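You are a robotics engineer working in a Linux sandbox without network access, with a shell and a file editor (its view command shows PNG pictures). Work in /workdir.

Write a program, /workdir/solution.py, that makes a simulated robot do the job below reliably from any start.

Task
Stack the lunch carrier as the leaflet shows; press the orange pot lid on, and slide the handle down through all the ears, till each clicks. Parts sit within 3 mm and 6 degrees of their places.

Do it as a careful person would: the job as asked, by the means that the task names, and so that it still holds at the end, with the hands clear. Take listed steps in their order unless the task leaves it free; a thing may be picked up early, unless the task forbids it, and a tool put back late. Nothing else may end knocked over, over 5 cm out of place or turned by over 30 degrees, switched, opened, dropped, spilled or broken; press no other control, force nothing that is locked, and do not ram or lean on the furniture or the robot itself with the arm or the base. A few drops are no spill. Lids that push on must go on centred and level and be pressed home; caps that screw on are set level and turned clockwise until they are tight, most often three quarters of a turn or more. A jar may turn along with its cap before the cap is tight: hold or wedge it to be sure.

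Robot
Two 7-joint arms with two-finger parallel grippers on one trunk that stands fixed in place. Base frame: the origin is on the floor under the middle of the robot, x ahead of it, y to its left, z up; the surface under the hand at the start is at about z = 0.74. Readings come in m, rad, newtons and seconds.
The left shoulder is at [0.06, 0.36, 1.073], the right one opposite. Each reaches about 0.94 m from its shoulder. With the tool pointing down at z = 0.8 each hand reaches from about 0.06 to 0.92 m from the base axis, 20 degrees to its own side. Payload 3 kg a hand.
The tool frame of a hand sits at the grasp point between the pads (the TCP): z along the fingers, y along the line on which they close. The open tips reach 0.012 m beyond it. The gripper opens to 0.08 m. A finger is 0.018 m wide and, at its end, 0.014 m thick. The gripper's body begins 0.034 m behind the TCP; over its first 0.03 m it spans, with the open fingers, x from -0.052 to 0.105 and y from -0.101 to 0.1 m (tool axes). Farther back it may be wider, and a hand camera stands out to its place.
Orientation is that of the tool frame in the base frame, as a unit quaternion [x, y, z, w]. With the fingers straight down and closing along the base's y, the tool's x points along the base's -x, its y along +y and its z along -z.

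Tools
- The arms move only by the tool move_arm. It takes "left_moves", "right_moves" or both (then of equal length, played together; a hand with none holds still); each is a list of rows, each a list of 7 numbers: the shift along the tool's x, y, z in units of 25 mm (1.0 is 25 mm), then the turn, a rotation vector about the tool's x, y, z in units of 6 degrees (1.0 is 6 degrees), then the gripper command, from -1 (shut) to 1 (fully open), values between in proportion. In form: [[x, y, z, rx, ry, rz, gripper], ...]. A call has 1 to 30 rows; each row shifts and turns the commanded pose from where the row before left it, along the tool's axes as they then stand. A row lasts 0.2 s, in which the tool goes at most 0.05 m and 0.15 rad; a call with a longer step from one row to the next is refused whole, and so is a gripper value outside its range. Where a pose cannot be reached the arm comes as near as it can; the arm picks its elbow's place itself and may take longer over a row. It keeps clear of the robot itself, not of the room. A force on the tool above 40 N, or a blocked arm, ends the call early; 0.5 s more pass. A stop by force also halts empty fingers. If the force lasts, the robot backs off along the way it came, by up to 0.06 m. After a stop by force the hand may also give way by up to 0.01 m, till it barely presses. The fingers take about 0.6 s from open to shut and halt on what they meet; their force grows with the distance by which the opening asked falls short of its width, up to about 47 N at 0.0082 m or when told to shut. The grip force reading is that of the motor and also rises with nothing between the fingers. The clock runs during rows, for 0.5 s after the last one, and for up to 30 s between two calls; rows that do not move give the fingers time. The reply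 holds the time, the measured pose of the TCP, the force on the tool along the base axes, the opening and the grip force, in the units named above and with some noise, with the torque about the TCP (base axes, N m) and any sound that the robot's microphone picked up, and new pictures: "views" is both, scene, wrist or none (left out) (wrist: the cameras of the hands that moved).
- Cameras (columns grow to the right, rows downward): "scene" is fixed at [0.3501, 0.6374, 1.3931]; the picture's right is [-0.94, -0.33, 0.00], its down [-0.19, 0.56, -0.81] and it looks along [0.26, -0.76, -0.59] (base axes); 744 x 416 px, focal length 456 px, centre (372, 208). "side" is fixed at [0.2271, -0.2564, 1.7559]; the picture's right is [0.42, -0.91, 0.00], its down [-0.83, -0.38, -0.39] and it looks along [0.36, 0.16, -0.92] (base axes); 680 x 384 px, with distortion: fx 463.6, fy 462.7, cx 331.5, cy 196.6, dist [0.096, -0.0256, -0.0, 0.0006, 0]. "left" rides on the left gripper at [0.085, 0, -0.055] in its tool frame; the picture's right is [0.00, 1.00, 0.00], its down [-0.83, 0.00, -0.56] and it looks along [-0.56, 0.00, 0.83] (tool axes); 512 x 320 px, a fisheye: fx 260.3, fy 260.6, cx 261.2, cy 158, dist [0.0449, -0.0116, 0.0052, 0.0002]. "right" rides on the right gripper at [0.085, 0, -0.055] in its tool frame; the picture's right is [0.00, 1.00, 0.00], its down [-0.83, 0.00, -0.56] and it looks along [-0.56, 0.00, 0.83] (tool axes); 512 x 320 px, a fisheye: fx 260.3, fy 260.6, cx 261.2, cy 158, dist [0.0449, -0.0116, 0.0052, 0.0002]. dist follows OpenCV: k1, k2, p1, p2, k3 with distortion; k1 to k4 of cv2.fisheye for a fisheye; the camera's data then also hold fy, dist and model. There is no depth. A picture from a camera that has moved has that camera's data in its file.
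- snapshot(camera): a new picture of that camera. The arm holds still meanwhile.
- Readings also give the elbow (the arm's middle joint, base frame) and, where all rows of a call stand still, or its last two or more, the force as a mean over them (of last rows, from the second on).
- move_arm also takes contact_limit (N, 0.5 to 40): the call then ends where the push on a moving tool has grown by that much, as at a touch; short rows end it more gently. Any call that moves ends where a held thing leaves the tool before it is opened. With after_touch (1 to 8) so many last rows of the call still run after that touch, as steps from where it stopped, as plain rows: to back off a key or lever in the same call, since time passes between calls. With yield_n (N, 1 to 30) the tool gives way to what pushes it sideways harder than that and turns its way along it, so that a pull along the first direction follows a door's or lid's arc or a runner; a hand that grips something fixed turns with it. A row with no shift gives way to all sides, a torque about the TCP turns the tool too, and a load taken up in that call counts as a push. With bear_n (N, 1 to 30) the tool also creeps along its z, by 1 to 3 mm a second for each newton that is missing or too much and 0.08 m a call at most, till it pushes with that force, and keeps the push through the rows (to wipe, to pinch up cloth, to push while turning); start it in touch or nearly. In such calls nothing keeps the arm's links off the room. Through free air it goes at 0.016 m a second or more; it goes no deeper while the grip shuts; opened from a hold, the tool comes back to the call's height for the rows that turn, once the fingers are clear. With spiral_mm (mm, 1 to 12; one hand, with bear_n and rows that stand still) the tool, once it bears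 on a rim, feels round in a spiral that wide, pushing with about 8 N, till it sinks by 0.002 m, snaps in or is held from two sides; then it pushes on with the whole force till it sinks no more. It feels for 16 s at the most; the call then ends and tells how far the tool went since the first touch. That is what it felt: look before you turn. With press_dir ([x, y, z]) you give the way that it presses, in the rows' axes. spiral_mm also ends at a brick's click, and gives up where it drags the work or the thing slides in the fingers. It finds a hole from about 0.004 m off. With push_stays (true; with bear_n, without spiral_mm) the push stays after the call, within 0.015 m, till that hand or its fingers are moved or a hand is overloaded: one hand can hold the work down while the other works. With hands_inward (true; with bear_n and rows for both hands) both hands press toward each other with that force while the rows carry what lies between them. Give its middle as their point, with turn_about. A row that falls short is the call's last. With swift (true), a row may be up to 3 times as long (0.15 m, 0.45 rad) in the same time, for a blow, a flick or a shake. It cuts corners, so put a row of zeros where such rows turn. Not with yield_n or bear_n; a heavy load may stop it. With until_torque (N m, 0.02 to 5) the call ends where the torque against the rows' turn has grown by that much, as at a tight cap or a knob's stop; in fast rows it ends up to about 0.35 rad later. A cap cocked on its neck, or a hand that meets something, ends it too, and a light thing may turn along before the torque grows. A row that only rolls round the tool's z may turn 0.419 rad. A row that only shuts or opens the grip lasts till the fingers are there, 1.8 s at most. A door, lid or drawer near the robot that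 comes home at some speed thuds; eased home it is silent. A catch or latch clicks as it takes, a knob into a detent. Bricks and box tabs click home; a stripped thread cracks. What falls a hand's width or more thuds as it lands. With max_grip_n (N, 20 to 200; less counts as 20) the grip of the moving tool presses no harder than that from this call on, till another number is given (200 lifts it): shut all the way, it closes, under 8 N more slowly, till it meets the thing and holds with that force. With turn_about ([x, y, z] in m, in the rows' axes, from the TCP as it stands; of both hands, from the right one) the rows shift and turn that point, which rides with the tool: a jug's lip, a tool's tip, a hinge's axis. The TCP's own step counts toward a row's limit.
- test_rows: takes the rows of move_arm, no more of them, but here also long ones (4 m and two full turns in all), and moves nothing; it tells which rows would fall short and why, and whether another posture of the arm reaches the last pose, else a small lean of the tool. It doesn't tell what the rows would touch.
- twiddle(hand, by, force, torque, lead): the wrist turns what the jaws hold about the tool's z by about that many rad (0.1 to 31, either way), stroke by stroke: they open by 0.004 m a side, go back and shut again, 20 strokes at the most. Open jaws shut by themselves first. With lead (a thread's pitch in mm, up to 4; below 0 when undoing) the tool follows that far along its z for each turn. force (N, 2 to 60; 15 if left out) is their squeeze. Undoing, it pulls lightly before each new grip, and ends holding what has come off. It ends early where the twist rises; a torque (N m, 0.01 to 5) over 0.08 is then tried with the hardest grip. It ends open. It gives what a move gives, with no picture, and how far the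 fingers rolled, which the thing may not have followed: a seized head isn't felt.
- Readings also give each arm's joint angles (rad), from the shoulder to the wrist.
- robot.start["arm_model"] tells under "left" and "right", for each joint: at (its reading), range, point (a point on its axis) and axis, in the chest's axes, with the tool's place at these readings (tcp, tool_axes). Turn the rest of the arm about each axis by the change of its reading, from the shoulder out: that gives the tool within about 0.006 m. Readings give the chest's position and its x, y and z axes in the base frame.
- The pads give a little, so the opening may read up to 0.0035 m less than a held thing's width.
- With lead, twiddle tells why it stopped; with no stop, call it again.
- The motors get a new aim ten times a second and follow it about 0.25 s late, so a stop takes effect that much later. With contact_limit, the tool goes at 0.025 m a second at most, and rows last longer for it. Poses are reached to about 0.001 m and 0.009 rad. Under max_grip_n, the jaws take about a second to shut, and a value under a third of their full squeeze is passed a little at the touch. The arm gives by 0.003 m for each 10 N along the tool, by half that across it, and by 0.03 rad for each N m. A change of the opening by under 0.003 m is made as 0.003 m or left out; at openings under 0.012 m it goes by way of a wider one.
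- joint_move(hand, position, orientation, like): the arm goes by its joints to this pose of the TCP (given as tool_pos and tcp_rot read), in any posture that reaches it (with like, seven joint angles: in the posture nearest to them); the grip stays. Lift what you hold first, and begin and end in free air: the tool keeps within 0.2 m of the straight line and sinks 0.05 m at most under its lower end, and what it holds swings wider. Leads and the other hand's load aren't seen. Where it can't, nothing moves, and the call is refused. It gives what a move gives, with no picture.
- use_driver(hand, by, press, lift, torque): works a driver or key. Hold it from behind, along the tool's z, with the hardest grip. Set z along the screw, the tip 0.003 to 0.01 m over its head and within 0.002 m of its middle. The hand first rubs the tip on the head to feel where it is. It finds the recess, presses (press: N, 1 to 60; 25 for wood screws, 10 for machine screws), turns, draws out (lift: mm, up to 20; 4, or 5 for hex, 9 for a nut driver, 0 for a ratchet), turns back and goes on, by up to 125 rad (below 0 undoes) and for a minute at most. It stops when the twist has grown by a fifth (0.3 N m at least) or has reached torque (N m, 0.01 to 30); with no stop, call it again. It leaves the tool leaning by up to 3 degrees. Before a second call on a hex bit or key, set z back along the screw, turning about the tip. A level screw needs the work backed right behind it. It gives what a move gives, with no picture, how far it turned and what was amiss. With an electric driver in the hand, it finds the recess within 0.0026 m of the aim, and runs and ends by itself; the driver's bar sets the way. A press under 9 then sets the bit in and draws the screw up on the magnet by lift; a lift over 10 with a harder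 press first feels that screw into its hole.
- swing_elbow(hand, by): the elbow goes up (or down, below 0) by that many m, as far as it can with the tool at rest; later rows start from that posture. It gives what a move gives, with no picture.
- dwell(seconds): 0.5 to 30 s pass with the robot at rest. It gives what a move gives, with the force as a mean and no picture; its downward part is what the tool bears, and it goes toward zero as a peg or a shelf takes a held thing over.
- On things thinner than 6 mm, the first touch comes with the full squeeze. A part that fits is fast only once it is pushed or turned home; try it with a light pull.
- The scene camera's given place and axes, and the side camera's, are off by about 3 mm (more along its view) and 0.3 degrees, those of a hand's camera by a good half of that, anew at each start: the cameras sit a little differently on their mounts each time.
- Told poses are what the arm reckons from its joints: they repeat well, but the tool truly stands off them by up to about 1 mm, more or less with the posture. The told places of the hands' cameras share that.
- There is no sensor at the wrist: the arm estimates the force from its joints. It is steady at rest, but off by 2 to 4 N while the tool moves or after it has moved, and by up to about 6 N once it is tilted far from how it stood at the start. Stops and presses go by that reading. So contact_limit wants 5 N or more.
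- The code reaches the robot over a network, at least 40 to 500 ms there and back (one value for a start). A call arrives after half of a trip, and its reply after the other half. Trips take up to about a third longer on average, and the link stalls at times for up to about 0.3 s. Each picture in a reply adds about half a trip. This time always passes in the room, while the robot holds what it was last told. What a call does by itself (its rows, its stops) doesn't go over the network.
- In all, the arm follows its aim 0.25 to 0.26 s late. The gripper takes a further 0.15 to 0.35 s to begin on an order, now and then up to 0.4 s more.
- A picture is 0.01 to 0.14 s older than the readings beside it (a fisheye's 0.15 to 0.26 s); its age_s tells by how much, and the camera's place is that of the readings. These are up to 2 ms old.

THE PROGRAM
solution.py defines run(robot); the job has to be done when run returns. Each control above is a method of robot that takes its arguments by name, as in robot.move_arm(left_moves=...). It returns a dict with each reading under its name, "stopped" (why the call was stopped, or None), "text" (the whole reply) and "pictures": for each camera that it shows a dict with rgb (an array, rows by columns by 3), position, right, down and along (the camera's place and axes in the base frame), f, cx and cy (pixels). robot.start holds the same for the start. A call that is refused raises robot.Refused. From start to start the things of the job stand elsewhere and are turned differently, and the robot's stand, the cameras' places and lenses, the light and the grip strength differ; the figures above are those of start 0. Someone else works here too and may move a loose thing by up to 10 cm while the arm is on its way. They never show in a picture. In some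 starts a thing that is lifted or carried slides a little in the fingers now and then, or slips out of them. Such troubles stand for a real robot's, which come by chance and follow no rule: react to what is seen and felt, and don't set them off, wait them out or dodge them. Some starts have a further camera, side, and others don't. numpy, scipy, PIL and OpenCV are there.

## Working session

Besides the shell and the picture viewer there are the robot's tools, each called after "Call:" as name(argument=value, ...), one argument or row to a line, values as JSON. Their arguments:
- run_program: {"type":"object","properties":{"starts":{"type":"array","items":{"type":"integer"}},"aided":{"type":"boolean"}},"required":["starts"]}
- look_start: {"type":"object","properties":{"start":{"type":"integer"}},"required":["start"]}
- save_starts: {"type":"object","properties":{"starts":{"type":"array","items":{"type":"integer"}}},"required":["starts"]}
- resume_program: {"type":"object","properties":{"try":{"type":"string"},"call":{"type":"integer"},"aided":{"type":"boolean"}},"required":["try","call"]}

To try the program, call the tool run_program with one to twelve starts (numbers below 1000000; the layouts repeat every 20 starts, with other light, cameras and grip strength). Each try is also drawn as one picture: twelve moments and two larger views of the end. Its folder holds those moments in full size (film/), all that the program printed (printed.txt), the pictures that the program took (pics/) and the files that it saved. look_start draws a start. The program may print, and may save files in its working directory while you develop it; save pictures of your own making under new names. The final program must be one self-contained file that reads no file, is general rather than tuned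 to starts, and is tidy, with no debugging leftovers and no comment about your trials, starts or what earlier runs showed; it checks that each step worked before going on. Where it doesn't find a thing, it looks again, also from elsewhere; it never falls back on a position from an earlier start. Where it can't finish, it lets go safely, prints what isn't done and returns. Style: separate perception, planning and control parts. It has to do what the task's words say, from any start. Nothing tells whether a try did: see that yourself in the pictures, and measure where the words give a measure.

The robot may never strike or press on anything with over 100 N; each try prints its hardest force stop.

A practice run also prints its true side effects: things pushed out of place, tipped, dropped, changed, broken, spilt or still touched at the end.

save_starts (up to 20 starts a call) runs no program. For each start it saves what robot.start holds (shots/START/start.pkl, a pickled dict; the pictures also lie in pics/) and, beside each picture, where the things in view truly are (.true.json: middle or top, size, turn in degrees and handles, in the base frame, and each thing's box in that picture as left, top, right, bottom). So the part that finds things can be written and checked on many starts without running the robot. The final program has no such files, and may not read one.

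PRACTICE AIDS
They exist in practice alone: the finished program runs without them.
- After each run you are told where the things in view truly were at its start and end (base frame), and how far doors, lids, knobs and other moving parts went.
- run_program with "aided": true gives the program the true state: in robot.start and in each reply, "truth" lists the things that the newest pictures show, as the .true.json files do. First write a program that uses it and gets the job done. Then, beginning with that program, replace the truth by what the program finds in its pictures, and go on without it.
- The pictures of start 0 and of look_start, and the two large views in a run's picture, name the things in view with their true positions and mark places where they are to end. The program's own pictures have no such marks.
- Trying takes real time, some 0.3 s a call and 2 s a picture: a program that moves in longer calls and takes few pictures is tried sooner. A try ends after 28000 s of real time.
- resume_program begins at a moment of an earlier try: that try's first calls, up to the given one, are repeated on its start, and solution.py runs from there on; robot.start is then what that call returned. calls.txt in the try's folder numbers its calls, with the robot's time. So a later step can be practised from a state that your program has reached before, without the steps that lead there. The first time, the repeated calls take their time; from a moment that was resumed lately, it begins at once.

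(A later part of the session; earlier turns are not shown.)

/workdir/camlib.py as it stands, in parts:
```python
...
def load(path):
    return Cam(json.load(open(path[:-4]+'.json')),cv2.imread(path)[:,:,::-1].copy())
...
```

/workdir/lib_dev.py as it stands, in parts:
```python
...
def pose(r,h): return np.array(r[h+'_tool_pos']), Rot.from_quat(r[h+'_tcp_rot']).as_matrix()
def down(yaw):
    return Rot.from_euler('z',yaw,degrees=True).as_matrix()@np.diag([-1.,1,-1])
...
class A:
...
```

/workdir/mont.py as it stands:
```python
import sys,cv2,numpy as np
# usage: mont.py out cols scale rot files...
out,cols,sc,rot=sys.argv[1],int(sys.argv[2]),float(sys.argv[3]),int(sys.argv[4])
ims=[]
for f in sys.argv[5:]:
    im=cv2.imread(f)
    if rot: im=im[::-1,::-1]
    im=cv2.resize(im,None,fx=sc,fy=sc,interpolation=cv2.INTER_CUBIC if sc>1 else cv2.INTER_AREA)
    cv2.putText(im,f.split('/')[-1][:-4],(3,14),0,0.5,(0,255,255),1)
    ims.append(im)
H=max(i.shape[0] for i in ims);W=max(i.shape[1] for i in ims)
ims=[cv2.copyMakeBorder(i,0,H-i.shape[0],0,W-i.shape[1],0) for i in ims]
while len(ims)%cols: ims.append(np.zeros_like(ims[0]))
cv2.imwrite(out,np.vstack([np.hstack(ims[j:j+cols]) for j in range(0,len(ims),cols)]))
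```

Call:
run_program(
  starts=[0,2,3,7],
  aided=true,
)

```text
start 0: the program ran to its end; ended at 202 s after 121 calls; force stops 2, the hardest at 54 N; side effects: sambal pot broken; picture: runs/005_start0/film.png
truly, at the start (base frame, m): cream rice tin middle [0.686, -0.252, 0.779], turned 72.0 degrees; green vegetable tin middle [0.676, 0.013, 0.779], turned -90.0 degrees; yellow inner lid middle [0.709, 0.178, 0.761], turned -18.0 degrees; red tempeh tin middle [0.456, 0.009, 0.779], turned 86.0 degrees; sambal pot middle [0.564, -0.122, 0.766], turned 119.0 degrees; cream top lid middle [0.491, 0.218, 0.768], turned 180.0 degrees; orange pot lid middle [0.563, -0.28, 0.757], turned 32.0 degrees; strap handle middle [0.598, -0.417, 0.76], turned -90.0 degrees; grey work board middle [0.59, -0.187, 0.746], turned -90.0 degrees
truly, at the end (base frame, m): cream rice tin middle [0.685, -0.25, 0.779], turned 12.0 degrees; green vegetable tin middle [0.706, 0.056, 0.779], turned -89.0 degrees; yellow inner lid middle [0.708, 0.179, 0.761], turned -18.0 degrees; red tempeh tin middle [0.455, 0.009, 0.779], turned 87.0 degrees; sambal pot middle [0.564, -0.121, 0.766], turned 119.0 degrees; cream top lid middle [0.491, 0.218, 0.768], turned 180.0 degrees; orange pot lid middle [0.563, -0.28, 0.757], turned 32.0 degrees; strap handle middle [0.598, -0.417, 0.76], turned -90.0 degrees
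t 54 N (the readings are from after the stop); the commanded pose is now the measured one t 25.2 F [1.0, 0.8, 1.4] op 0.0001 0.7
right err [1.6 0.9 9.1] [-0.08 -0.35 -0.07] None t 26.0 F [-1.5, -0.3, 19.9] op 0.0001 0.2
green vegetable tin MOVED [0.004 0.005 0.   ] 0.0 40.5
green vegetable tin MOVED [0.027 0.038 0.   ] 1.0 44.0
green vegetable tin left
  lift3 t=51.7 rel [-0. 52. 20.] yaw -88.0 tilt 1 z 0.808 op 0.0029 47.1 Fz -1.9 
  carry t=55.6 rel [ 0. 53. 20.] yaw -88.0 tilt 1 z 0.899 op 0.0029 47.2 Fz -4.2 
  back t=59.1 rel [-0. 53. 20.] yaw -88.0 tilt 1 z 0.789 op 0.0029 46.7 Fz -1.4 
yellow inner lid left
  lift3 t=73.0 rel [ 1.  0. 11.] yaw -18.0 tilt 1 z 0.788 op 0.0208 47.1 Fz -3.0 
  carry t=77.0 rel [ 1.  0. 10.] yaw -18.0 tilt 0 z 0.879 op 0.0208 46.2 Fz -1.7 
  back t=80.6 rel [ 1.  0. 10.] yaw -18.0 tilt 1 z 0.771 op 0.0208 47.0 Fz -2.2 
red tempeh tin left
  lift3 t=94.6 rel [ -0. -53.  21.] yaw 86.0 tilt 1 z 0.806 op 0.0029 47.3 Fz -2.1 
  carry t=97.7 rel [ -0. -53.  22.] yaw 87.0 tilt 1 z 0.898 op 0.0029 47.0 Fz -4.4 
  back t=101.1 rel [ -0. -53.  21.] yaw 87.0 tilt 1 z 0.788 op 0.0029 46.3 Fz -0.3 
sambal pot right
  lift3 t=119.2 rel [ 0.  0. 13.] yaw 119.0 tilt 0 z 0.796 op 0.0343 0.2 Fz -2.6 ['heard: crack']
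  carry t=122.3 rel [-0.  1. 13.] yaw 119.0 tilt 0 z 0.886 op 0.0325 47.3 Fz -1.0 
  back t=125.7 rel [-0. -0. 13.] yaw 119.0 tilt 0 z 0.777 op 0.0325 47.0 Fz -1.9 
orange pot lid right
  lift3 t=139.6 rel [-1.  1.  8.] yaw 32.0 tilt 1 z 0.788 op 0.0426 47.1 Fz -1.0 
  carry t=142.8 rel [-1.  0.  8.] yaw 32.0 tilt 0 z 0.877 op 0.0426 46.3 Fz -1.8 
  back t=147.7 rel [-0.  0.  8.] yaw 32.0 tilt 1 z 0.768 op 0.0426 47.0 Fz -0.5 
cream top lid left
  lift3 t=164.9 rel [-0.  0. 13.] yaw 180.0 tilt 0 z 0.799 op 0.0211 46.8 Fz -3.3 
  carry t=168.1 rel [-1. -0. 14.] yaw 180.0 tilt 1 z 0.888 op 0.0211 47.7 Fz 0.3 
  back t=171.4 rel [-1.  1. 13.] yaw 180.0 tilt 0 z 0.778 op 0.0211 46.9 Fz -0.8 
strap handle right
  lift3 t=188.4 rel [-75. -62.   5.] yaw -90.0 tilt 90 z 0.791 op 0.0023 46.9 Fz -2.0 
STOP stopped in row 4 (right hand): the held thing left the tool; the commanded pose is now the measured one
  carry t=191.6 rel [-124.   38.  126.] yaw -90.0 tilt 90 z 0.76 op 0.0 36.0 Fz -0.3 
STOP stopped in row 5 (right hand): the force on the tool passed its limit at 40 N (the readings are from after the stop); the commanded pose is now the measured one
  back t=195.2 rel [-75. -62.  19.] yaw -90.0 tilt 90 z 0.76 op 0.0 36.1 Fz -2.0

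start 2: the program ran to its end; ended at 188 s after 115 calls; force stops 1, the hardest at 40 N; side effects: sambal pot broken; picture: runs/005_start2/film.png
truly, at the start (base frame, m): cream rice tin middle [0.544, -0.288, 0.779], turned 88.0 degrees; green vegetable tin middle [0.577, -0.019, 0.779], turned -91.0 degrees; yellow inner lid middle [0.578, 0.136, 0.761], turned -91.0 degrees; red tempeh tin middle [0.372, 0.012, 0.779], turned -167.0 degrees; sambal pot middle [0.418, -0.168, 0.766], turned -55.0 degrees; cream top lid middle [0.352, 0.191, 0.768], turned -30.0 degrees; orange pot lid middle [0.423, -0.262, 0.757], turned 34.0 degrees; strap handle middle [0.497, -0.449, 0.76], turned -91.0 degrees; grey work board middle [0.49, -0.219, 0.746], turned -91.0 degrees
truly, at the end (base frame, m): cream rice tin middle [0.543, -0.287, 0.779], turned 28.0 degrees; green vegetable tin middle [0.576, -0.02, 0.779], turned -91.0 degrees; yellow inner lid middle [0.578, 0.136, 0.761], turned -91.0 degrees; red tempeh tin middle [0.372, 0.012, 0.779], turned -168.0 degrees; sambal pot middle [0.418, -0.168, 0.766], turned -55.0 degrees; cream top lid middle [0.352, 0.192, 0.768], turned -30.0 degrees; orange pot lid middle [0.423, -0.262, 0.757], turned 34.0 degrees; strap handle middle [0.491, -0.418, 0.76], turned -94.0 degrees
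  20.] yaw 88.0 tilt 1 z 0.899 op 0.0031 44.5 Fz -0.6 
  back t=22.8 rel [  1. -53.  20.] yaw 28.0 tilt 1 z 0.789 op 0.0031 44.3 Fz -3.4 
right err [ 0.2 -0.2  0.3] [-0.11 -0.03  0.13] None t 23.7 F [-0.3, 0.7, -3.7] op 0.0031 44.2
right err [ 0.2 -0.1  0.4] [-0.11 -0.03  0.13] None t 24.6 F [-0.3, 0.7, -3.6] op 0.0031 43.7
right err [ 0.1 -0.2 -0.9] [-0.11 -0.03  0.13] None t 25.4 F [-1.0, 0.4, -3.4] op 0.0031 44.2
right err [-0.3  0.3  0.5] [ 0.22  0.06 -0.46] None t 26.2 F [1.9, 0.1, -2.1] op 0.0031 44.3
green vegetable tin left
  lift3 t=43.7 rel [  1. -53.  20.] yaw -91.0 tilt 1 z 0.808 op 0.0029 44.1 Fz -1.6 
  carry t=46.9 rel [  1. -53.  20.] yaw -91.0 tilt 0 z 0.898 op 0.0029 43.9 Fz -3.7 
  back t=50.2 rel [  1. -54.  20.] yaw -91.0 tilt 0 z 0.79 op 0.0029 44.6 Fz -0.1 
yellow inner lid left
  lift3 t=63.6 rel [-1. -1.  8.] yaw -90.0 tilt 0 z 0.793 op 0.0205 44.0 Fz -0.7 
  carry t=67.6 rel [-0. -1.  8.] yaw -91.0 tilt 0 z 0.882 op 0.0205 44.0 Fz -0.7 
  back t=71.0 rel [-0. -1.  8.] yaw -91.0 tilt 0 z 0.772 op 0.0205 43.8 Fz 2.4 
red tempeh tin left
  lift3 t=82.8 rel [ -0. -54.  20.] yaw -168.0 tilt 1 z 0.809 op 0.0029 43.6 Fz -2.2 
  carry t=86.0 rel [  0. -54.  21.] yaw -168.0 tilt 1 z 0.898 op 0.0029 44.2 Fz -2.0 
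  back t=90.1 rel [ -0. -53.  21.] yaw -168.0 tilt 1 z 0.788 op 0.0029 44.1 Fz -2.3 
sambal pot right
  lift3 t=108.0 rel [ 0.  0. 13.] yaw -55.0 tilt 0 z 0.796 op 0.0315 40.9 Fz 1.2 
  carry t=111.2 rel [ 0.  0. 13.] yaw -55.0 tilt 0 z 0.886 op 0.0315 40.9 Fz 2.0 
  back t=114.6 rel [ 0. -0. 13.] yaw -55.0 tilt 0 z 0.777 op 0.0315 40.5 Fz 0.2 
orange pot lid right
  lift3 t=126.8 rel [0. 0. 7.] yaw 34.0 tilt 0 z 0.788 op 0.0426 44.2 Fz 1.4 
  carry t=129.9 rel [0. 0. 7.] yaw 34.0 tilt 0 z 0.878 op 0.0426 44.2 Fz -0.9 
  back t=133.3 rel [ 1. -1.  7.] yaw 34.0 tilt 0 z 0.768 op 0.0426 43.6 Fz 1.5 
cream top lid left
  lift3 t=149.6 rel [-0. -0. 13.] yaw -30.0 tilt 0 z 0.799 op 0.0211 43.8 Fz -1.0 
  carry t=155.9 rel [-0. -0. 14.] yaw -30.0 tilt 0 z 0.889 op 0.0211 43.9 Fz -0.7 
  back t=159.3 rel [-0.  0. 14.] yaw -30.0 tilt 0 z 0.778 op 0.0211 43.7 Fz 1.4 
strap handle right
  lift3 t=174.9 rel [-73. -62.   5.] yaw -91.0 tilt 90 z 0.79 op 0.0023 44.1 Fz -2.3 
STOP stopped in row 4 (right hand): the held thing left the tool; the commanded pose is now the measured one
  carry t=178.4 rel [-116.   69.  125.] yaw -94.0 tilt 90 z 0.76 op 0.0 33.5 Fz 2.1 
  back t=181.7 rel [-67. -31.  16.] yaw -94.0 tilt 90 z 0.76 op 0.0 33.7 Fz 2.4

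start 3: the program ran to its end; ended at 200 s after 115 calls; force stops 0; side effects: none; picture: runs/005_start3/film.png
truly, at the start (base frame, m): cream rice tin middle [0.59, -0.18, 0.779], turned -90.0 degrees; green vegetable tin middle [0.635, 0.02, 0.779], turned -90.0 degrees; yellow inner lid middle [0.635, 0.175, 0.761], turned -90.0 degrees; red tempeh tin middle [0.472, 0.0, 0.779], turned 93.0 degrees; sambal pot middle [0.491, -0.111, 0.766], turned -107.0 degrees; cream top lid middle [0.47, 0.26, 0.767], turned -115.0 degrees; orange pot lid middle [0.492, -0.23, 0.757], turned 135.0 degrees; strap handle middle [0.56, -0.41, 0.76], turned -90.0 degrees; grey work board middle [0.55, -0.18, 0.746], turned -90.0 degrees
truly, at the end (base frame, m): cream rice tin middle [0.591, -0.181, 0.779], turned -29.0 degrees; green vegetable tin middle [0.634, 0.021, 0.779], turned -90.0 degrees; yellow inner lid middle [0.635, 0.175, 0.761], turned -90.0 degrees; red tempeh tin middle [0.47, 0.003, 0.779], turned 94.0 degrees; sambal pot middle [0.491, -0.111, 0.766], turned -106.0 degrees; cream top lid middle [0.47, 0.266, 0.766], turned -114.0 degrees; orange pot lid middle [0.493, -0.229, 0.757], turned 135.0 degrees; strap handle middle [0.559, -0.411, 0.76], turned -90.0 degrees
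 tin right
  lift3 t=16.8 rel [ 0. 54. 20.] yaw -89.0 tilt 1 z 0.807 op 0.0031 40.7 Fz -5.9 
  carry t=20.4 rel [-0. 54. 21.] yaw -89.0 tilt 0 z 0.899 op 0.0031 41.1 Fz -2.2 
  back t=24.9 rel [-0. 54. 21.] yaw -29.0 tilt 1 z 0.788 op 0.0031 41.1 Fz -3.2 
right err [ 0.3 -0.4  0.2] [ 0.2   0.3  -0.27] None t 25.9 F [-0.1, -0.6, -2.9] op 0.0031 41.8
right err [-0.4  0.4 -0.1] [ 0.11 -0.03  0.34] None t 26.9 F [-0.6, -1.0, -4.6] op 0.0031 41.2
right err [-0.5  0.5 -0.1] [ 0.02 -0.36 -0.27] None t 27.9 F [-1.3, -1.7, -3.3] op 0.0031 41.0
right err [0.2 0.2 0.2] [-0.22  0.06  0.2 ] None t 28.8 F [-1.1, -0.6, -3.5] op 0.0031 41.0
green vegetable tin left
  lift3 t=47.2 rel [ 1. 54. 21.] yaw -90.0 tilt 1 z 0.808 op 0.0028 41.3 Fz -2.5 
  carry t=50.6 rel [-0. 54. 21.] yaw -90.0 tilt 1 z 0.898 op 0.0028 41.0 Fz -2.1 
  back t=54.2 rel [ 1. 53. 21.] yaw -90.0 tilt 0 z 0.788 op 0.0028 40.9 Fz -0.7 
yellow inner lid left
  lift3 t=68.1 rel [0. 0. 9.] yaw -90.0 tilt 0 z 0.791 op 0.0205 40.7 Fz 0.0 
  carry t=71.6 rel [1. 0. 9.] yaw -90.0 tilt 0 z 0.88 op 0.0205 41.1 Fz 0.1 
  back t=75.2 rel [-0.  0.  9.] yaw -90.0 tilt 0 z 0.771 op 0.0205 41.2 Fz 0.7 
red tempeh tin left
  lift3 t=89.3 rel [ 0. 54. 21.] yaw 92.0 tilt 1 z 0.807 op 0.0028 41.1 Fz -3.5 
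  carry t=92.9 rel [ 0. 53. 21.] yaw 93.0 tilt 0 z 0.898 op 0.0028 40.9 Fz -1.2 
  back t=96.5 rel [-0. 53. 21.] yaw 93.0 tilt 1 z 0.788 op 0.0028 40.9 Fz -0.9 
sambal pot right
  lift3 t=114.9 rel [-1.  0. 15.] yaw -107.0 tilt 1 z 0.793 op 0.0338 41.7 Fz -1.2 
  carry t=118.4 rel [-0. -0. 15.] yaw -107.0 tilt 1 z 0.884 op 0.0338 40.5 Fz 0.5 
  back t=122.0 rel [ 0. -1. 15.] yaw -107.0 tilt 1 z 0.775 op 0.0338 41.2 Fz 0.5 
orange pot lid right
  lift3 t=134.6 rel [ 0. -0.  8.] yaw 135.0 tilt 0 z 0.788 op 0.0431 41.1 Fz -0.1 
  carry t=138.0 rel [-0.  0.  8.] yaw 135.0 tilt 0 z 0.877 op 0.0431 40.5 Fz -0.3 
  back t=141.9 rel [-0.  0.  8.] yaw 135.0 tilt 0 z 0.767 op 0.0431 40.4 Fz -0.4 
cream top lid left
  lift3 t=159.9 rel [-1.  5. 59.] yaw -114.0 tilt 11 z 0.766 op 0.0 31.6 Fz -0.8 
  carry t=164.1 rel [-51. -95. 149.] yaw -114.0 tilt 11 z 0.766 op 0.0 31.4 Fz 0.9 
  back t=169.2 rel [ 0.  6. 39.] yaw -114.0 tilt 11 z 0.766 op 0.0 31.5 Fz 1.7 
strap handle right
  lift3 t=186.2 rel [-73. -63.   7.] yaw -90.0 tilt 90 z 0.789 op 0.0022 40.7 Fz -1.4 
  carry t=189.6 rel [-73. -63.   7.] yaw -90.0 tilt 90 z 0.878 op 0.0022 41.2 Fz -1.5 
  back t=193.2 rel [-73. -63.   6.] yaw -90.0 tilt 90 z 0.77 op 0.0022 40.9 Fz -0.5

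start 7: the program ran to its end; ended at 207 s after 121 calls; force stops 0; side effects: none; picture: runs/005_start7/film.png
truly, at the start (base frame, m): cream rice tin middle [0.609, -0.093, 0.779], turned 117.0 degrees; green vegetable tin middle [0.585, 0.12, 0.779], turned -90.0 degrees; yellow inner lid middle [0.606, 0.294, 0.761], turned 34.0 degrees; red tempeh tin middle [0.406, 0.115, 0.779], turned 8.0 degrees; sambal pot middle [0.409, -0.023, 0.766], turned -7.0 degrees; cream top lid middle [0.408, 0.325, 0.768], turned -153.0 degrees; orange pot lid middle [0.44, -0.149, 0.757], turned -166.0 degrees; strap handle middle [0.51, -0.31, 0.76], turned -90.0 degrees; grey work board middle [0.5, -0.08, 0.746], turned -90.0 degrees; lunch carrier leaflet middle [0.869, 0.15, 0.873], turned -94.0 degrees
truly, at the end (base frame, m): cream rice tin middle [0.609, -0.094, 0.779], turned 178.0 degrees; green vegetable tin middle [0.549, 0.053, 0.779], turned -89.0 degrees; yellow inner lid middle [0.606, 0.294, 0.761], turned 34.0 degrees; red tempeh tin middle [0.406, 0.115, 0.779], turned 7.0 degrees; sambal pot middle [0.408, -0.023, 0.766], turned -7.0 degrees; cream top lid middle [0.409, 0.325, 0.768], turned -153.0 degrees; orange pot lid middle [0.441, -0.149, 0.757], turned -167.0 degrees; strap handle middle [0.509, -0.31, 0.76], turned -90.0 degrees
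 [ 1. 53. 21.] yaw 118.0 tilt 1 z 0.898 op 0.003 40.4 Fz -2.4 
  back t=24.0 rel [ 1. 54. 21.] yaw 178.0 tilt 1 z 0.788 op 0.003 40.9 Fz -1.9 
right err [-0.1 -0.2  0.2] [ 0.11 -0.    0.14] None t 25.1 F [0.1, 0.9, -2.0] op 0.003 40.5
right err [-0.1 -0.1  0.1] [ 0.11 -0.    0.25] None t 26.1 F [0.1, 0.9, -2.0] op 0.003 41.3
right err [ 0.  -0.1  0.1] [ 0.24  0.34 -0.32] None t 27.1 F [0.1, 0.8, -2.3] op 0.003 40.9
right err [-0.3  0.2  0.1] [-0.12 -0.23 -0.32] None t 28.1 F [0.0, 0.8, -2.9] op 0.003 41.4
green vegetable tin MOVED [-0.003 -0.005  0.   ] 0.0 42.3
green vegetable tin MOVED [-0.032 -0.062  0.   ] 0.0 46.3
green vegetable tin left
  lift3 t=54.8 rel [-0. 54. 20.] yaw -89.0 tilt 1 z 0.809 op 0.0029 41.1 Fz -3.5 
  carry t=58.4 rel [ 0. 53. 20.] yaw -89.0 tilt 1 z 0.899 op 0.0029 40.7 Fz -3.2 
  back t=62.1 rel [-0. 53. 20.] yaw -89.0 tilt 1 z 0.789 op 0.0029 40.7 Fz -4.0 
yellow inner lid left
  lift3 t=76.5 rel [-0.  0. 10.] yaw 34.0 tilt 0 z 0.79 op 0.0207 40.9 Fz -1.9 
  carry t=80.0 rel [-0. -0.  9.] yaw 34.0 tilt 0 z 0.88 op 0.0207 41.8 Fz -0.7 
  back t=83.7 rel [ 0. -0.  9.] yaw 34.0 tilt 0 z 0.771 op 0.0207 41.2 Fz -0.6 
red tempeh tin left
  lift3 t=97.0 rel [ -0. -53.  21.] yaw 7.0 tilt 1 z 0.807 op 0.0029 40.8 Fz -3.4 
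  carry t=100.6 rel [ -0. -53.  20.] yaw 7.0 tilt 0 z 0.898 op 0.0029 40.8 Fz -2.8 
  back t=104.3 rel [  0. -53.  21.] yaw 8.0 tilt 0 z 0.789 op 0.0029 40.9 Fz -2.6 
sambal pot right
  lift3 t=123.0 rel [ 1.  1. 13.] yaw -7.0 tilt 0 z 0.796 op 0.0348 40.1 Fz 1.1 
  carry t=126.5 rel [-0. -0. 13.] yaw -7.0 tilt 0 z 0.886 op 0.0348 40.5 Fz 0.7 
  back t=130.2 rel [ 1.  0. 13.] yaw -7.0 tilt 1 z 0.776 op 0.0348 40.2 Fz 1.8 
orange pot lid right
  lift3 t=143.9 rel [-1.  1.  8.] yaw -167.0 tilt 0 z 0.788 op 0.0426 40.4 Fz 1.3 
  carry t=147.4 rel [-1.  0.  8.] yaw -167.0 tilt 0 z 0.877 op 0.0426 40.2 Fz 1.3 
  back t=151.2 rel [0. 0. 8.] yaw -167.0 tilt 0 z 0.767 op 0.0426 40.6 Fz 2.5 
cream top lid left
  lift3 t=168.5 rel [-1.  0. 14.] yaw -153.0 tilt 0 z 0.799 op 0.0211 41.5 Fz -1.9 
  carry t=172.1 rel [-1.  0. 13.] yaw -153.0 tilt 0 z 0.888 op 0.0211 41.0 Fz -0.4 
  back t=175.8 rel [-0. -0. 13.] yaw -154.0 tilt 0 z 0.779 op 0.0211 40.9 Fz -1.3 
strap handle right
  lift3 t=192.2 rel [-73. -63.   5.] yaw -90.0 tilt 90 z 0.789 op 0.0023 40.9 Fz 0.1 
  carry t=195.9 rel [-74. -63.   6.] yaw -90.0 tilt 90 z 0.879 op 0.0023 40.6 Fz 1.2 
  back t=199.6 rel [-73. -62.  13.] yaw -89.0 tilt 88 z 0.763 op 0.0023 40.6 Fz 0.8
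```

```bash
cd /workdir; ls runs
```

```text
002_start1
003_start1
004_start1
005_start0
005_start2
005_start3
005_start7
```

```bash
cd /workdir
head -12 runs/005_start0/printed.txt | cut -c1-250; tail -8 runs/005_start0/calls.txt; grep -A4 "^cream rice" runs/005_start{2,7}/printed.txt | cut -c1-200; ls runs/005_start0/pics/*right.png | tail -5; python3 mont.py tmp/a.png 3 1.0 1 $(ls runs/005_start0/pics/*right.png | tail -4|head -3) $(ls runs/005_start7/pics/*right.png | tail -3)
```

```text
cream rice tin right
  lift3 t=14.7 rel [ -0. -54.  20.] yaw 72.0 tilt 1 z 0.808 op 0.003 46.7 Fz -5.1 
  carry t=18.1 rel [  0. -53.  20.] yaw 72.0 tilt 1 z 0.899 op 0.0029 47.5 Fz -3.7 
STOP stopped in row 5 (right hand): the held thing left the tool; the commanded pose is now the measured one
  back t=22.4 rel [ -1. -54.  39.] yaw 12.0 tilt 0 z 0.779 op 0.0 0.1 Fz -0.5 
right err [0.1 1.4 9. ] [-0.1  -0.13 -0.18] None t 23.4 F [-5.3, -0.5, 16.7] op 0.0 0.1
right err [0.3 1.4 8.9] [ 0.04 -0.34  0.29] None t 24.2 F [-12.5, -0.1, 34.8] op 0.0 0.0
right err [1.6 0.7 9.2] [ 0.02 -0.23  0.29] stopped in row 1 (right hand): the force on the tool passed its limit at 54 N (the readings are from after the stop); the commanded pose is now the measured one t 25.2 F [1.0, 0.8, 1.4] op 0.0001 0.7
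right err [1.6 0.9 9.1] [-0.08 -0.35 -0.07] None t 26.0 F [-1.5, -0.3, 19.9] op 0.0001 0.2
green vegetable tin MOVED [0.004 0.005 0.   ] 0.0 40.5
green vegetable tin MOVED [0.027 0.038 0.   ] 1.0 44.0
green vegetable tin left
114 190.0 s move_arm
115 191.6 s move_arm
116 193.3 s move_arm
117 195.2 s move_arm
118 196.4 s move_arm
119 197.8 s move_arm
120 199.1 s move_arm
121 201.5 s move_arm
runs/005_start2/printed.txt:cream rice tin right
runs/005_start2/printed.txt-  lift3 t=15.2 rel [ -0. -53.  20.] yaw 88.0 tilt 1 z 0.809 op 0.0031 44.0 Fz -4.0 
runs/005_start2/printed.txt-  carry t=18.5 rel [  0. -53.  20.] yaw 88.0 tilt 1 z 0.899 op 0.0031 44.5 Fz -0.6 
runs/005_start2/printed.txt-  back t=22.8 rel [  1. -53.  20.] yaw 28.0 tilt 1 z 0.789 op 0.0031 44.3 Fz -3.4 
runs/005_start2/printed.txt-right err [ 0.2 -0.2  0.3] [-0.11 -0.03  0.13] None t 23.7 F [-0.3, 0.7, -3.7] op 0.0031 44.2
--
runs/005_start7/printed.txt:cream rice tin right
runs/005_start7/printed.txt-  lift3 t=15.5 rel [ 1. 53. 21.] yaw 118.0 tilt 1 z 0.807 op 0.003 40.8 Fz -2.1 
runs/005_start7/printed.txt-  carry t=19.0 rel [ 1. 53. 21.] yaw 118.0 tilt 1 z 0.898 op 0.003 40.4 Fz -2.4 
runs/005_start7/printed.txt-  back t=24.0 rel [ 1. 54. 21.] yaw 178.0 tilt 1 z 0.788 op 0.003 40.9 Fz -1.9 
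runs/005_start7/printed.txt-right err [-0.1 -0.2  0.2] [ 0.11 -0.    0.14] None t 25.1 F [0.1, 0.9, -2.0] op 0.003 40.5
runs/005_start0/pics/112_right.png
runs/005_start0/pics/137_right.png
runs/005_start0/pics/141_right.png
runs/005_start0/pics/143_right.png
runs/005_start0/pics/145_right.png
```

View /workdir/tmp/a.png

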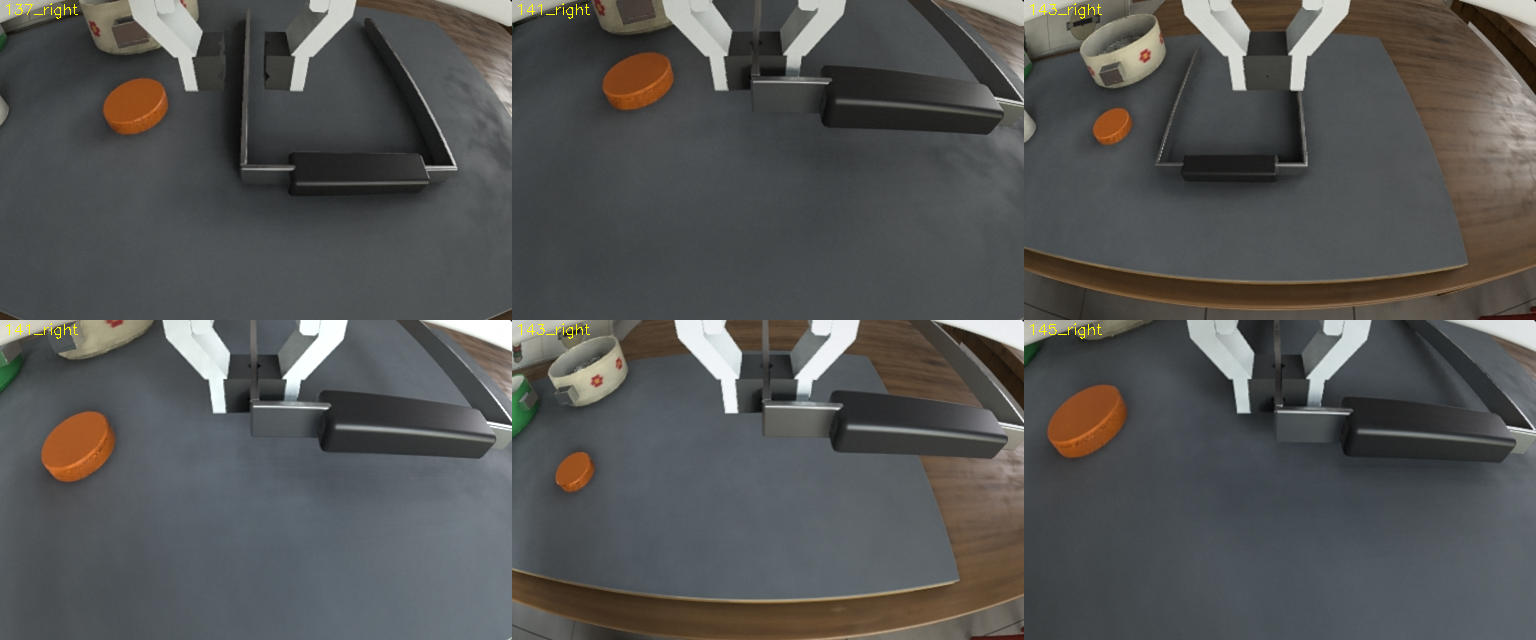

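```bash
cd /workdir
cat lib_dev.py > solution.py; cat >> solution.py <<'E'
SH={'left':np.array([0.06,0.36]),'right':np.array([0.06,-0.36])}
PARK={'left':[0.38,0.5,1.08],'right':[0.38,-0.55,1.08]}
def run(robot):
    a=A(robot); T={t['name']:t for t in robot.start['truth']}
    import io,contextlib,pickle
    D=[]
    def keep(tag,r):
        for t in r.get('truth',[]): T[t['name']]=t
        for c,p in r['pictures'].items():
            D.append(dict(tag=tag,cam=c,pic=p,truth=dict(T),read={k:v for k,v in a.r.items() if k not in('pictures','truth','text')}))
    def go(*x,**k):
        with contextlib.redirect_stdout(io.StringIO()): r=a.go(*x,**k)
        if r['stopped']: print('STOP',r['stopped'])
    keep('start',robot.start)
    for cx in (0.62,0.48):
        for h,y in (('left',0.17),('right',-0.27)):
            R=down(0)@Rot.from_euler('y',25,degrees=True).as_matrix()
            go(h,np.array([cx,y,1.15])-R@[0.085,0,-0.055],R); keep('survey',robot.snapshot(camera=h))
    go('left',PARK['left'],down(0))
    last='right'
    for n in ['strap handle','orange pot lid','sambal pot','cream rice tin','cream rice tin','red tempeh tin','green vegetable tin','yellow inner lid','cream top lid']:
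        h='right' if n[:7] in ('strap h','orange ','sambal ','cream r') else 'left'
        if last!=h: go(last,PARK[last],down(0))
        last=h; t=T[n]; c=np.array(t['centre']); top=t['foot_top_z'][1]; psi=0; g=c.copy(); g[2]=top+0.07; op=0.08
        if n.endswith('tin'):
            psi=(t['yaw']+90)%180-90
            if D[-1]['tag']==n: psi=psi+(70 if psi<0 else -70)
            opts=[g+sg*0.054*down(psi)[:,1] for sg in(1,-1)]; g=min(opts,key=lambda o:np.linalg.norm(o[:2]-SH[h])); op=0.024 if n[0]!='c' else 0.08
        elif 'handle' in n: g[0]-=0.02; g[2]=0.88
        go(h,g,down(psi),g=op/0.04-1); keep(n,robot.snapshot(camera=h))
    pickle.dump(D,open('data.pkl','wb'))
E
```

```text
(no output)
```

Call:
run_program(
  starts=[20,21,22,23,24,25,26,27,28,29,32,34],
  aided=true,
)

```text
start 20: the program ran to its end; ended at 43 s after 28 calls; force stops 0; side effects: none; picture: runs/006_start20/film.png
truly, at the start (base frame, m): cream rice tin middle [0.686, -0.252, 0.779], turned 72.0 degrees; green vegetable tin middle [0.676, 0.013, 0.779], turned -90.0 degrees; yellow inner lid middle [0.709, 0.178, 0.761], turned -18.0 degrees; red tempeh tin middle [0.456, 0.009, 0.779], turned 86.0 degrees; sambal pot middle [0.564, -0.122, 0.766], turned 119.0 degrees; cream top lid middle [0.491, 0.218, 0.768], turned 180.0 degrees; orange pot lid middle [0.563, -0.28, 0.757], turned 32.0 degrees; strap handle middle [0.598, -0.417, 0.76], turned -90.0 degrees; grey work board middle [0.59, -0.187, 0.746], turned -90.0 degrees; lunch carrier leaflet middle [0.893, 0.008, 0.873], turned -91.0 degrees
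truly, at the end (base frame, m): cream rice tin middle [0.686, -0.252, 0.779], turned 72.0 degrees; green vegetable tin middle [0.676, 0.013, 0.779], turned -90.0 degrees; yellow inner lid middle [0.709, 0.178, 0.761], turned -18.0 degrees; red tempeh tin middle [0.456, 0.009, 0.779], turned 86.0 degrees; sambal pot middle [0.564, -0.122, 0.766], turned 119.0 degrees; cream top lid middle [0.491, 0.218, 0.768], turned 180.0 degrees; orange pot lid middle [0.563, -0.28, 0.757], turned 32.0 degrees; strap handle middle [0.598, -0.417, 0.76], turned -90.0 degrees; grey work board middle [0.59, -0.187, 0.746], turned -90.0 degrees; lunch carrier leaflet middle [0.893, 0.008, 0.873], turned -91.0 degrees

start 21: the program ran to its end; ended at 47 s after 28 calls; force stops 0; side effects: none; picture: runs/006_start21/film.png
truly, at the start (base frame, m): cream rice tin middle [0.656, -0.118, 0.779], turned -10.0 degrees; green vegetable tin middle [0.646, 0.122, 0.779], turned -90.0 degrees; yellow inner lid middle [0.647, 0.277, 0.761], turned -90.0 degrees; red tempeh tin middle [0.468, 0.104, 0.779], turned -95.0 degrees; sambal pot middle [0.531, -0.029, 0.766], turned 118.0 degrees; cream top lid middle [0.442, 0.287, 0.768], turned 143.0 degrees; orange pot lid middle [0.492, -0.159, 0.757], turned 143.0 degrees; strap handle middle [0.569, -0.308, 0.76], turned -90.0 degrees; grey work board middle [0.56, -0.078, 0.746], turned -90.0 degrees; lunch carrier leaflet middle [0.911, 0.154, 0.873], turned -94.0 degrees
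truly, at the end (base frame, m): cream rice tin middle [0.656, -0.118, 0.779], turned -10.0 degrees; green vegetable tin middle [0.646, 0.122, 0.779], turned -90.0 degrees; yellow inner lid middle [0.647, 0.277, 0.761], turned -90.0 degrees; red tempeh tin middle [0.468, 0.104, 0.779], turned -95.0 degrees; sambal pot middle [0.531, -0.029, 0.766], turned 118.0 degrees; cream top lid middle [0.442, 0.287, 0.768], turned 143.0 degrees; orange pot lid middle [0.492, -0.159, 0.757], turned 143.0 degrees; strap handle middle [0.569, -0.308, 0.76], turned -90.0 degrees; grey work board middle [0.56, -0.078, 0.746], turned -90.0 degrees

start 22: the program ran to its end; ended at 52 s after 28 calls; force stops 0; side effects: none; picture: runs/006_start22/film.png
truly, at the start (base frame, m): cream rice tin middle [0.544, -0.288, 0.779], turned 88.0 degrees; green vegetable tin middle [0.577, -0.019, 0.779], turned -91.0 degrees; yellow inner lid middle [0.578, 0.136, 0.761], turned -91.0 degrees; red tempeh tin middle [0.372, 0.012, 0.779], turned -167.0 degrees; sambal pot middle [0.418, -0.168, 0.766], turned -55.0 degrees; cream top lid middle [0.352, 0.191, 0.768], turned -30.0 degrees; orange pot lid middle [0.423, -0.262, 0.757], turned 34.0 degrees; strap handle middle [0.497, -0.449, 0.76], turned -91.0 degrees; grey work board middle [0.49, -0.219, 0.746], turned -91.0 degrees; lunch carrier leaflet middle [0.852, 0.022, 0.873], turned -83.0 degrees
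truly, at the end (base frame, m): cream rice tin middle [0.579, -0.232, 0.779], turned 84.0 degrees; green vegetable tin middle [0.577, -0.019, 0.779], turned -91.0 degrees; yellow inner lid middle [0.578, 0.136, 0.761], turned -91.0 degrees; red tempeh tin middle [0.372, 0.012, 0.779], turned -167.0 degrees; sambal pot middle [0.418, -0.168, 0.766], turned -55.0 degrees; cream top lid middle [0.352, 0.191, 0.768], turned -30.0 degrees; orange pot lid middle [0.423, -0.262, 0.757], turned 34.0 degrees; strap handle middle [0.497, -0.449, 0.76], turned -91.0 degrees; grey work board middle [0.49, -0.219, 0.746], turned -91.0 degrees

start 23: the program ran to its end; ended at 40 s after 28 calls; force stops 0; side effects: none; picture: runs/006_start23/film.png
truly, at the start (base frame, m): cream rice tin middle [0.59, -0.18, 0.779], turned -90.0 degrees; green vegetable tin middle [0.635, 0.02, 0.779], turned -90.0 degrees; yellow inner lid middle [0.635, 0.175, 0.761], turned -90.0 degrees; red tempeh tin middle [0.472, 0.0, 0.779], turned 93.0 degrees; sambal pot middle [0.491, -0.111, 0.766], turned -107.0 degrees; cream top lid middle [0.47, 0.26, 0.767], turned -115.0 degrees; orange pot lid middle [0.492, -0.23, 0.757], turned 135.0 degrees; strap handle middle [0.56, -0.41, 0.76], turned -90.0 degrees; grey work board middle [0.55, -0.18, 0.746], turned -90.0 degrees
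truly, at the end (base frame, m): cream rice tin middle [0.59, -0.18, 0.779], turned -90.0 degrees; green vegetable tin middle [0.635, 0.02, 0.779], turned -90.0 degrees; yellow inner lid middle [0.635, 0.175, 0.761], turned -90.0 degrees; red tempeh tin middle [0.472, 0.0, 0.779], turned 93.0 degrees; sambal pot middle [0.491, -0.111, 0.766], turned -107.0 degrees; cream top lid middle [0.47, 0.26, 0.767], turned -115.0 degrees; orange pot lid middle [0.492, -0.23, 0.757], turned 135.0 degrees; strap handle middle [0.56, -0.41, 0.76], turned -90.0 degrees

start 24: the program ran to its end; ended at 42 s after 28 calls; force stops 0; side effects: none; picture: runs/006_start24/film.png
truly, at the start (base frame, m): cream rice tin middle [0.768, -0.093, 0.779], turned 93.0 degrees; green vegetable tin middle [0.737, 0.117, 0.779], turned -90.0 degrees; yellow inner lid middle [0.774, 0.288, 0.761], turned -6.0 degrees; red tempeh tin middle [0.527, 0.07, 0.779], turned -171.0 degrees; sambal pot middle [0.561, -0.08, 0.766], turned 161.0 degrees; cream top lid middle [0.563, 0.332, 0.768], turned -40.0 degrees; orange pot lid middle [0.57, -0.173, 0.757], turned 54.0 degrees; strap handle middle [0.662, -0.313, 0.76], turned -90.0 degrees; grey work board middle [0.652, -0.083, 0.746], turned -90.0 degrees
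truly, at the end (base frame, m): cream rice tin middle [0.768, -0.093, 0.779], turned 93.0 degrees; green vegetable tin middle [0.737, 0.117, 0.779], turned -90.0 degrees; yellow inner lid middle [0.774, 0.288, 0.761], turned -6.0 degrees; red tempeh tin middle [0.527, 0.07, 0.779], turned -171.0 degrees; sambal pot middle [0.561, -0.08, 0.766], turned 161.0 degrees; cream top lid middle [0.563, 0.332, 0.768], turned -40.0 degrees; orange pot lid middle [0.57, -0.173, 0.757], turned 54.0 degrees; strap handle middle [0.662, -0.313, 0.76], turned -90.0 degrees; grey work board middle [0.652, -0.083, 0.746], turned -90.0 degrees; lunch carrier leaflet middle [0.981, 0.167, 0.873], turned -82.0 degrees

start 25: the program ran to its end; ended at 49 s after 28 calls; force stops 0; side effects: none; picture: runs/006_start25/film.png
truly, at the start (base frame, m): cream rice tin middle [0.742, -0.05, 0.779], turned -89.0 degrees; green vegetable tin middle [0.783, 0.15, 0.779], turned -89.0 degrees; yellow inner lid middle [0.781, 0.305, 0.761], turned -89.0 degrees; red tempeh tin middle [0.623, 0.148, 0.779], turned -89.0 degrees; sambal pot middle [0.63, 0.008, 0.766], turned -39.0 degrees; cream top lid middle [0.593, 0.32, 0.768], turned 7.0 degrees; orange pot lid middle [0.646, -0.128, 0.757], turned -22.0 degrees; strap handle middle [0.715, -0.281, 0.76], turned -89.0 degrees; grey work board middle [0.702, -0.051, 0.746], turned -89.0 degrees
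truly, at the end (base frame, m): cream rice tin middle [0.742, -0.05, 0.779], turned -89.0 degrees; green vegetable tin middle [0.783, 0.15, 0.779], turned -89.0 degrees; yellow inner lid middle [0.781, 0.305, 0.761], turned -89.0 degrees; red tempeh tin middle [0.623, 0.148, 0.779], turned -89.0 degrees; sambal pot middle [0.63, 0.008, 0.766], turned -39.0 degrees; cream top lid middle [0.593, 0.32, 0.768], turned 7.0 degrees; orange pot lid middle [0.646, -0.128, 0.757], turned -22.0 degrees; strap handle middle [0.715, -0.281, 0.76], turned -89.0 degrees; grey work board middle [0.702, -0.051, 0.746], turned -89.0 degrees; lunch carrier leaflet middle [1.004, 0.22, 0.873], turned -88.0 degrees

start 26: the program ran to its end; ended at 42 s after 28 calls; force stops 0; side effects: none; picture: runs/006_start26/film.png
truly, at the start (base frame, m): cream rice tin middle [0.71, -0.149, 0.779], turned 99.0 degrees; green vegetable tin middle [0.679, 0.015, 0.779], turned -89.0 degrees; yellow inner lid middle [0.676, 0.17, 0.761], turned -89.0 degrees; red tempeh tin middle [0.519, 0.012, 0.779], turned -89.0 degrees; sambal pot middle [0.493, -0.111, 0.766], turned -61.0 degrees; cream top lid middle [0.536, 0.233, 0.768], turned 99.0 degrees; orange pot lid middle [0.587, -0.239, 0.757], turned 140.0 degrees; strap handle middle [0.613, -0.416, 0.76], turned -89.0 degrees; grey work board middle [0.598, -0.186, 0.746], turned -89.0 degrees
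truly, at the end (base frame, m): cream rice tin middle [0.71, -0.149, 0.779], turned 99.0 degrees; green vegetable tin middle [0.679, 0.015, 0.779], turned -89.0 degrees; yellow inner lid middle [0.676, 0.17, 0.761], turned -89.0 degrees; red tempeh tin middle [0.519, 0.012, 0.779], turned -89.0 degrees; sambal pot middle [0.493, -0.111, 0.766], turned -61.0 degrees; cream top lid middle [0.536, 0.233, 0.768], turned 99.0 degrees; orange pot lid middle [0.587, -0.239, 0.757], turned 140.0 degrees; strap handle middle [0.613, -0.416, 0.76], turned -89.0 degrees; grey work board middle [0.598, -0.186, 0.746], turned -89.0 degrees

start 27: the program ran to its end; ended at 35 s after 28 calls; force stops 0; side effects: none; picture: runs/006_start27/film.png
truly, at the start (base frame, m): cream rice tin middle [0.609, -0.093, 0.779], turned 117.0 degrees; green vegetable tin middle [0.585, 0.12, 0.779], turned -90.0 degrees; yellow inner lid middle [0.606, 0.294, 0.761], turned 34.0 degrees; red tempeh tin middle [0.406, 0.115, 0.779], turned 8.0 degrees; sambal pot middle [0.409, -0.023, 0.766], turned -7.0 degrees; cream top lid middle [0.408, 0.325, 0.768], turned -153.0 degrees; orange pot lid middle [0.44, -0.149, 0.757], turned -166.0 degrees; strap handle middle [0.51, -0.31, 0.76], turned -90.0 degrees; lunch carrier leaflet middle [0.869, 0.15, 0.873], turned -94.0 degrees; grey work board middle [0.5, -0.08, 0.746], turned -90.0 degrees
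truly, at the end (base frame, m): cream rice tin middle [0.609, -0.093, 0.779], turned 117.0 degrees; green vegetable tin middle [0.585, 0.12, 0.779], turned -90.0 degrees; yellow inner lid middle [0.606, 0.294, 0.761], turned 34.0 degrees; red tempeh tin middle [0.406, 0.115, 0.779], turned 8.0 degrees; sambal pot middle [0.409, -0.023, 0.766], turned -7.0 degrees; cream top lid middle [0.408, 0.325, 0.768], turned -153.0 degrees; orange pot lid middle [0.44, -0.149, 0.757], turned -166.0 degrees; strap handle middle [0.51, -0.31, 0.76], turned -90.0 degrees; grey work board middle [0.5, -0.08, 0.746], turned -90.0 degrees

start 28: the program ran to its end; ended at 46 s after 28 calls; force stops 0; side effects: none; picture: runs/006_start28/film.png
truly, at the start (base frame, m): cream rice tin middle [0.659, -0.145, 0.779], turned 174.0 degrees; green vegetable tin middle [0.635, 0.121, 0.779], turned -91.0 degrees; yellow inner lid middle [0.637, 0.276, 0.761], turned -91.0 degrees; red tempeh tin middle [0.437, 0.055, 0.779], turned 7.0 degrees; sambal pot middle [0.449, -0.047, 0.766], turned -91.0 degrees; cream top lid middle [0.46, 0.297, 0.768], turned -167.0 degrees; orange pot lid middle [0.471, -0.132, 0.757], turned 61.0 degrees; strap handle middle [0.556, -0.308, 0.76], turned -91.0 degrees; grey work board middle [0.548, -0.078, 0.746], turned -91.0 degrees
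truly, at the end (base frame, m): cream rice tin middle [0.659, -0.145, 0.779], turned 174.0 degrees; green vegetable tin middle [0.637, 0.056, 0.779], turned -89.0 degrees; yellow inner lid middle [0.637, 0.276, 0.761], turned -91.0 degrees; red tempeh tin middle [0.437, 0.055, 0.779], turned 7.0 degrees; sambal pot middle [0.449, -0.047, 0.766], turned -91.0 degrees; cream top lid middle [0.46, 0.297, 0.768], turned -167.0 degrees; orange pot lid middle [0.471, -0.132, 0.757], turned 61.0 degrees; strap handle middle [0.556, -0.308, 0.76], turned -91.0 degrees; grey work board middle [0.548, -0.078, 0.746], turned -91.0 degrees

start 29: the program ran to its end; ended at 44 s after 28 calls; force stops 0; side effects: none; picture: runs/006_start29/film.png
truly, at the start (base frame, m): cream rice tin middle [0.602, -0.276, 0.779], turned -105.0 degrees; green vegetable tin middle [0.635, -0.03, 0.779], turned -90.0 degrees; yellow inner lid middle [0.669, 0.13, 0.761], turned 119.0 degrees; red tempeh tin middle [0.441, -0.054, 0.779], turned 135.0 degrees; sambal pot middle [0.45, -0.2, 0.766], turned -90.0 degrees; cream top lid middle [0.456, 0.194, 0.768], turned -9.0 degrees; orange pot lid middle [0.45, -0.29, 0.757], turned -90.0 degrees; strap handle middle [0.56, -0.46, 0.76], turned -90.0 degrees; grey work board middle [0.55, -0.23, 0.746], turned -90.0 degrees; lunch carrier leaflet middle [0.881, 0.018, 0.873], turned -96.0 degrees
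truly, at the end (base frame, m): cream rice tin middle [0.602, -0.276, 0.779], turned -105.0 degrees; green vegetable tin middle [0.635, -0.03, 0.779], turned -90.0 degrees; yellow inner lid middle [0.669, 0.13, 0.761], turned 119.0 degrees; red tempeh tin middle [0.441, -0.054, 0.779], turned 135.0 degrees; sambal pot middle [0.45, -0.2, 0.766], turned -90.0 degrees; cream top lid middle [0.456, 0.194, 0.768], turned -9.0 degrees; orange pot lid middle [0.45, -0.29, 0.757], turned -90.0 degrees; strap handle middle [0.56, -0.46, 0.76], turned -90.0 degrees; grey work board middle [0.55, -0.23, 0.746], turned -90.0 degrees

start 32: the program ran to its end; ended at 41 s after 28 calls; force stops 0; side effects: none; picture: runs/006_start32/film.png
truly, at the start (base frame, m): cream rice tin middle [0.542, -0.201, 0.779], turned -176.0 degrees; green vegetable tin middle [0.585, 0.02, 0.779], turned -90.0 degrees; yellow inner lid middle [0.585, 0.175, 0.761], turned -90.0 degrees; red tempeh tin middle [0.393, -0.005, 0.779], turned -26.0 degrees; sambal pot middle [0.428, -0.15, 0.766], turned -172.0 degrees; cream top lid middle [0.358, 0.243, 0.768], turned 73.0 degrees; orange pot lid middle [0.421, -0.218, 0.757], turned 6.0 degrees; strap handle middle [0.51, -0.41, 0.76], turned -90.0 degrees; grey work board middle [0.5, -0.18, 0.746], turned -90.0 degrees; lunch carrier leaflet middle [0.815, 0.052, 0.873], turned -92.0 degrees
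truly, at the end (base frame, m): cream rice tin middle [0.542, -0.201, 0.779], turned -176.0 degrees; green vegetable tin middle [0.585, 0.02, 0.779], turned -90.0 degrees; yellow inner lid middle [0.585, 0.175, 0.761], turned -90.0 degrees; red tempeh tin middle [0.393, -0.005, 0.779], turned -26.0 degrees; sambal pot middle [0.428, -0.15, 0.766], turned -172.0 degrees; cream top lid middle [0.358, 0.243, 0.768], turned 73.0 degrees; orange pot lid middle [0.421, -0.218, 0.757], turned 6.0 degrees; strap handle middle [0.51, -0.41, 0.76], turned -90.0 degrees

start 34: the program ran to its end; ended at 41 s after 28 calls; force stops 0; side effects: none; picture: runs/006_start34/film.png
truly, at the start (base frame, m): cream rice tin middle [0.752, -0.187, 0.779], turned -88.0 degrees; green vegetable tin middle [0.727, 0.001, 0.779], turned -89.0 degrees; yellow inner lid middle [0.759, 0.159, 0.761], turned -165.0 degrees; red tempeh tin middle [0.54, 0.0, 0.779], turned -110.0 degrees; sambal pot middle [0.616, -0.205, 0.766], turned 152.0 degrees; cream top lid middle [0.518, 0.179, 0.768], turned -67.0 degrees; orange pot lid middle [0.557, -0.272, 0.757], turned -178.0 degrees; strap handle middle [0.66, -0.43, 0.76], turned -89.0 degrees; grey work board middle [0.646, -0.2, 0.746], turned -89.0 degrees
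truly, at the end (base frame, m): cream rice tin middle [0.752, -0.187, 0.779], turned -88.0 degrees; green vegetable tin middle [0.727, 0.001, 0.779], turned -89.0 degrees; yellow inner lid middle [0.759, 0.159, 0.761], turned -165.0 degrees; red tempeh tin middle [0.54, 0.0, 0.779], turned -110.0 degrees; sambal pot middle [0.616, -0.205, 0.766], turned 152.0 degrees; cream top lid middle [0.518, 0.179, 0.768], turned -67.0 degrees; orange pot lid middle [0.557, -0.272, 0.757], turned -178.0 degrees; strap handle middle [0.66, -0.43, 0.76], turned -89.0 degrees; grey work board middle [0.646, -0.2, 0.746], turned -89.0 degrees
```

```bash
cd /workdir
ls runs/006_start20; cat > t4.py <<'E'
import pickle,glob,numpy as np,cv2
ims=[];G=[]
for f in sorted(glob.glob('runs/006_start*/data.pkl')):
    D=pickle.load(open(f,'rb'))
    S=[d for d in D if d['tag']=='survey']
    ims.append(S[[0,1,2,3][len(ims)%4]]['pic']['rgb'][::-1,::-1])
cv2.imwrite('tmp/a.png',np.vstack([np.hstack(ims[j:j+3]) for j in range(0,12,3)])[:,:,::-1])
E
python3 t4.py
```

```text
calls.txt
data.pkl
film
film.png
pics
printed.txt
solution.py
```

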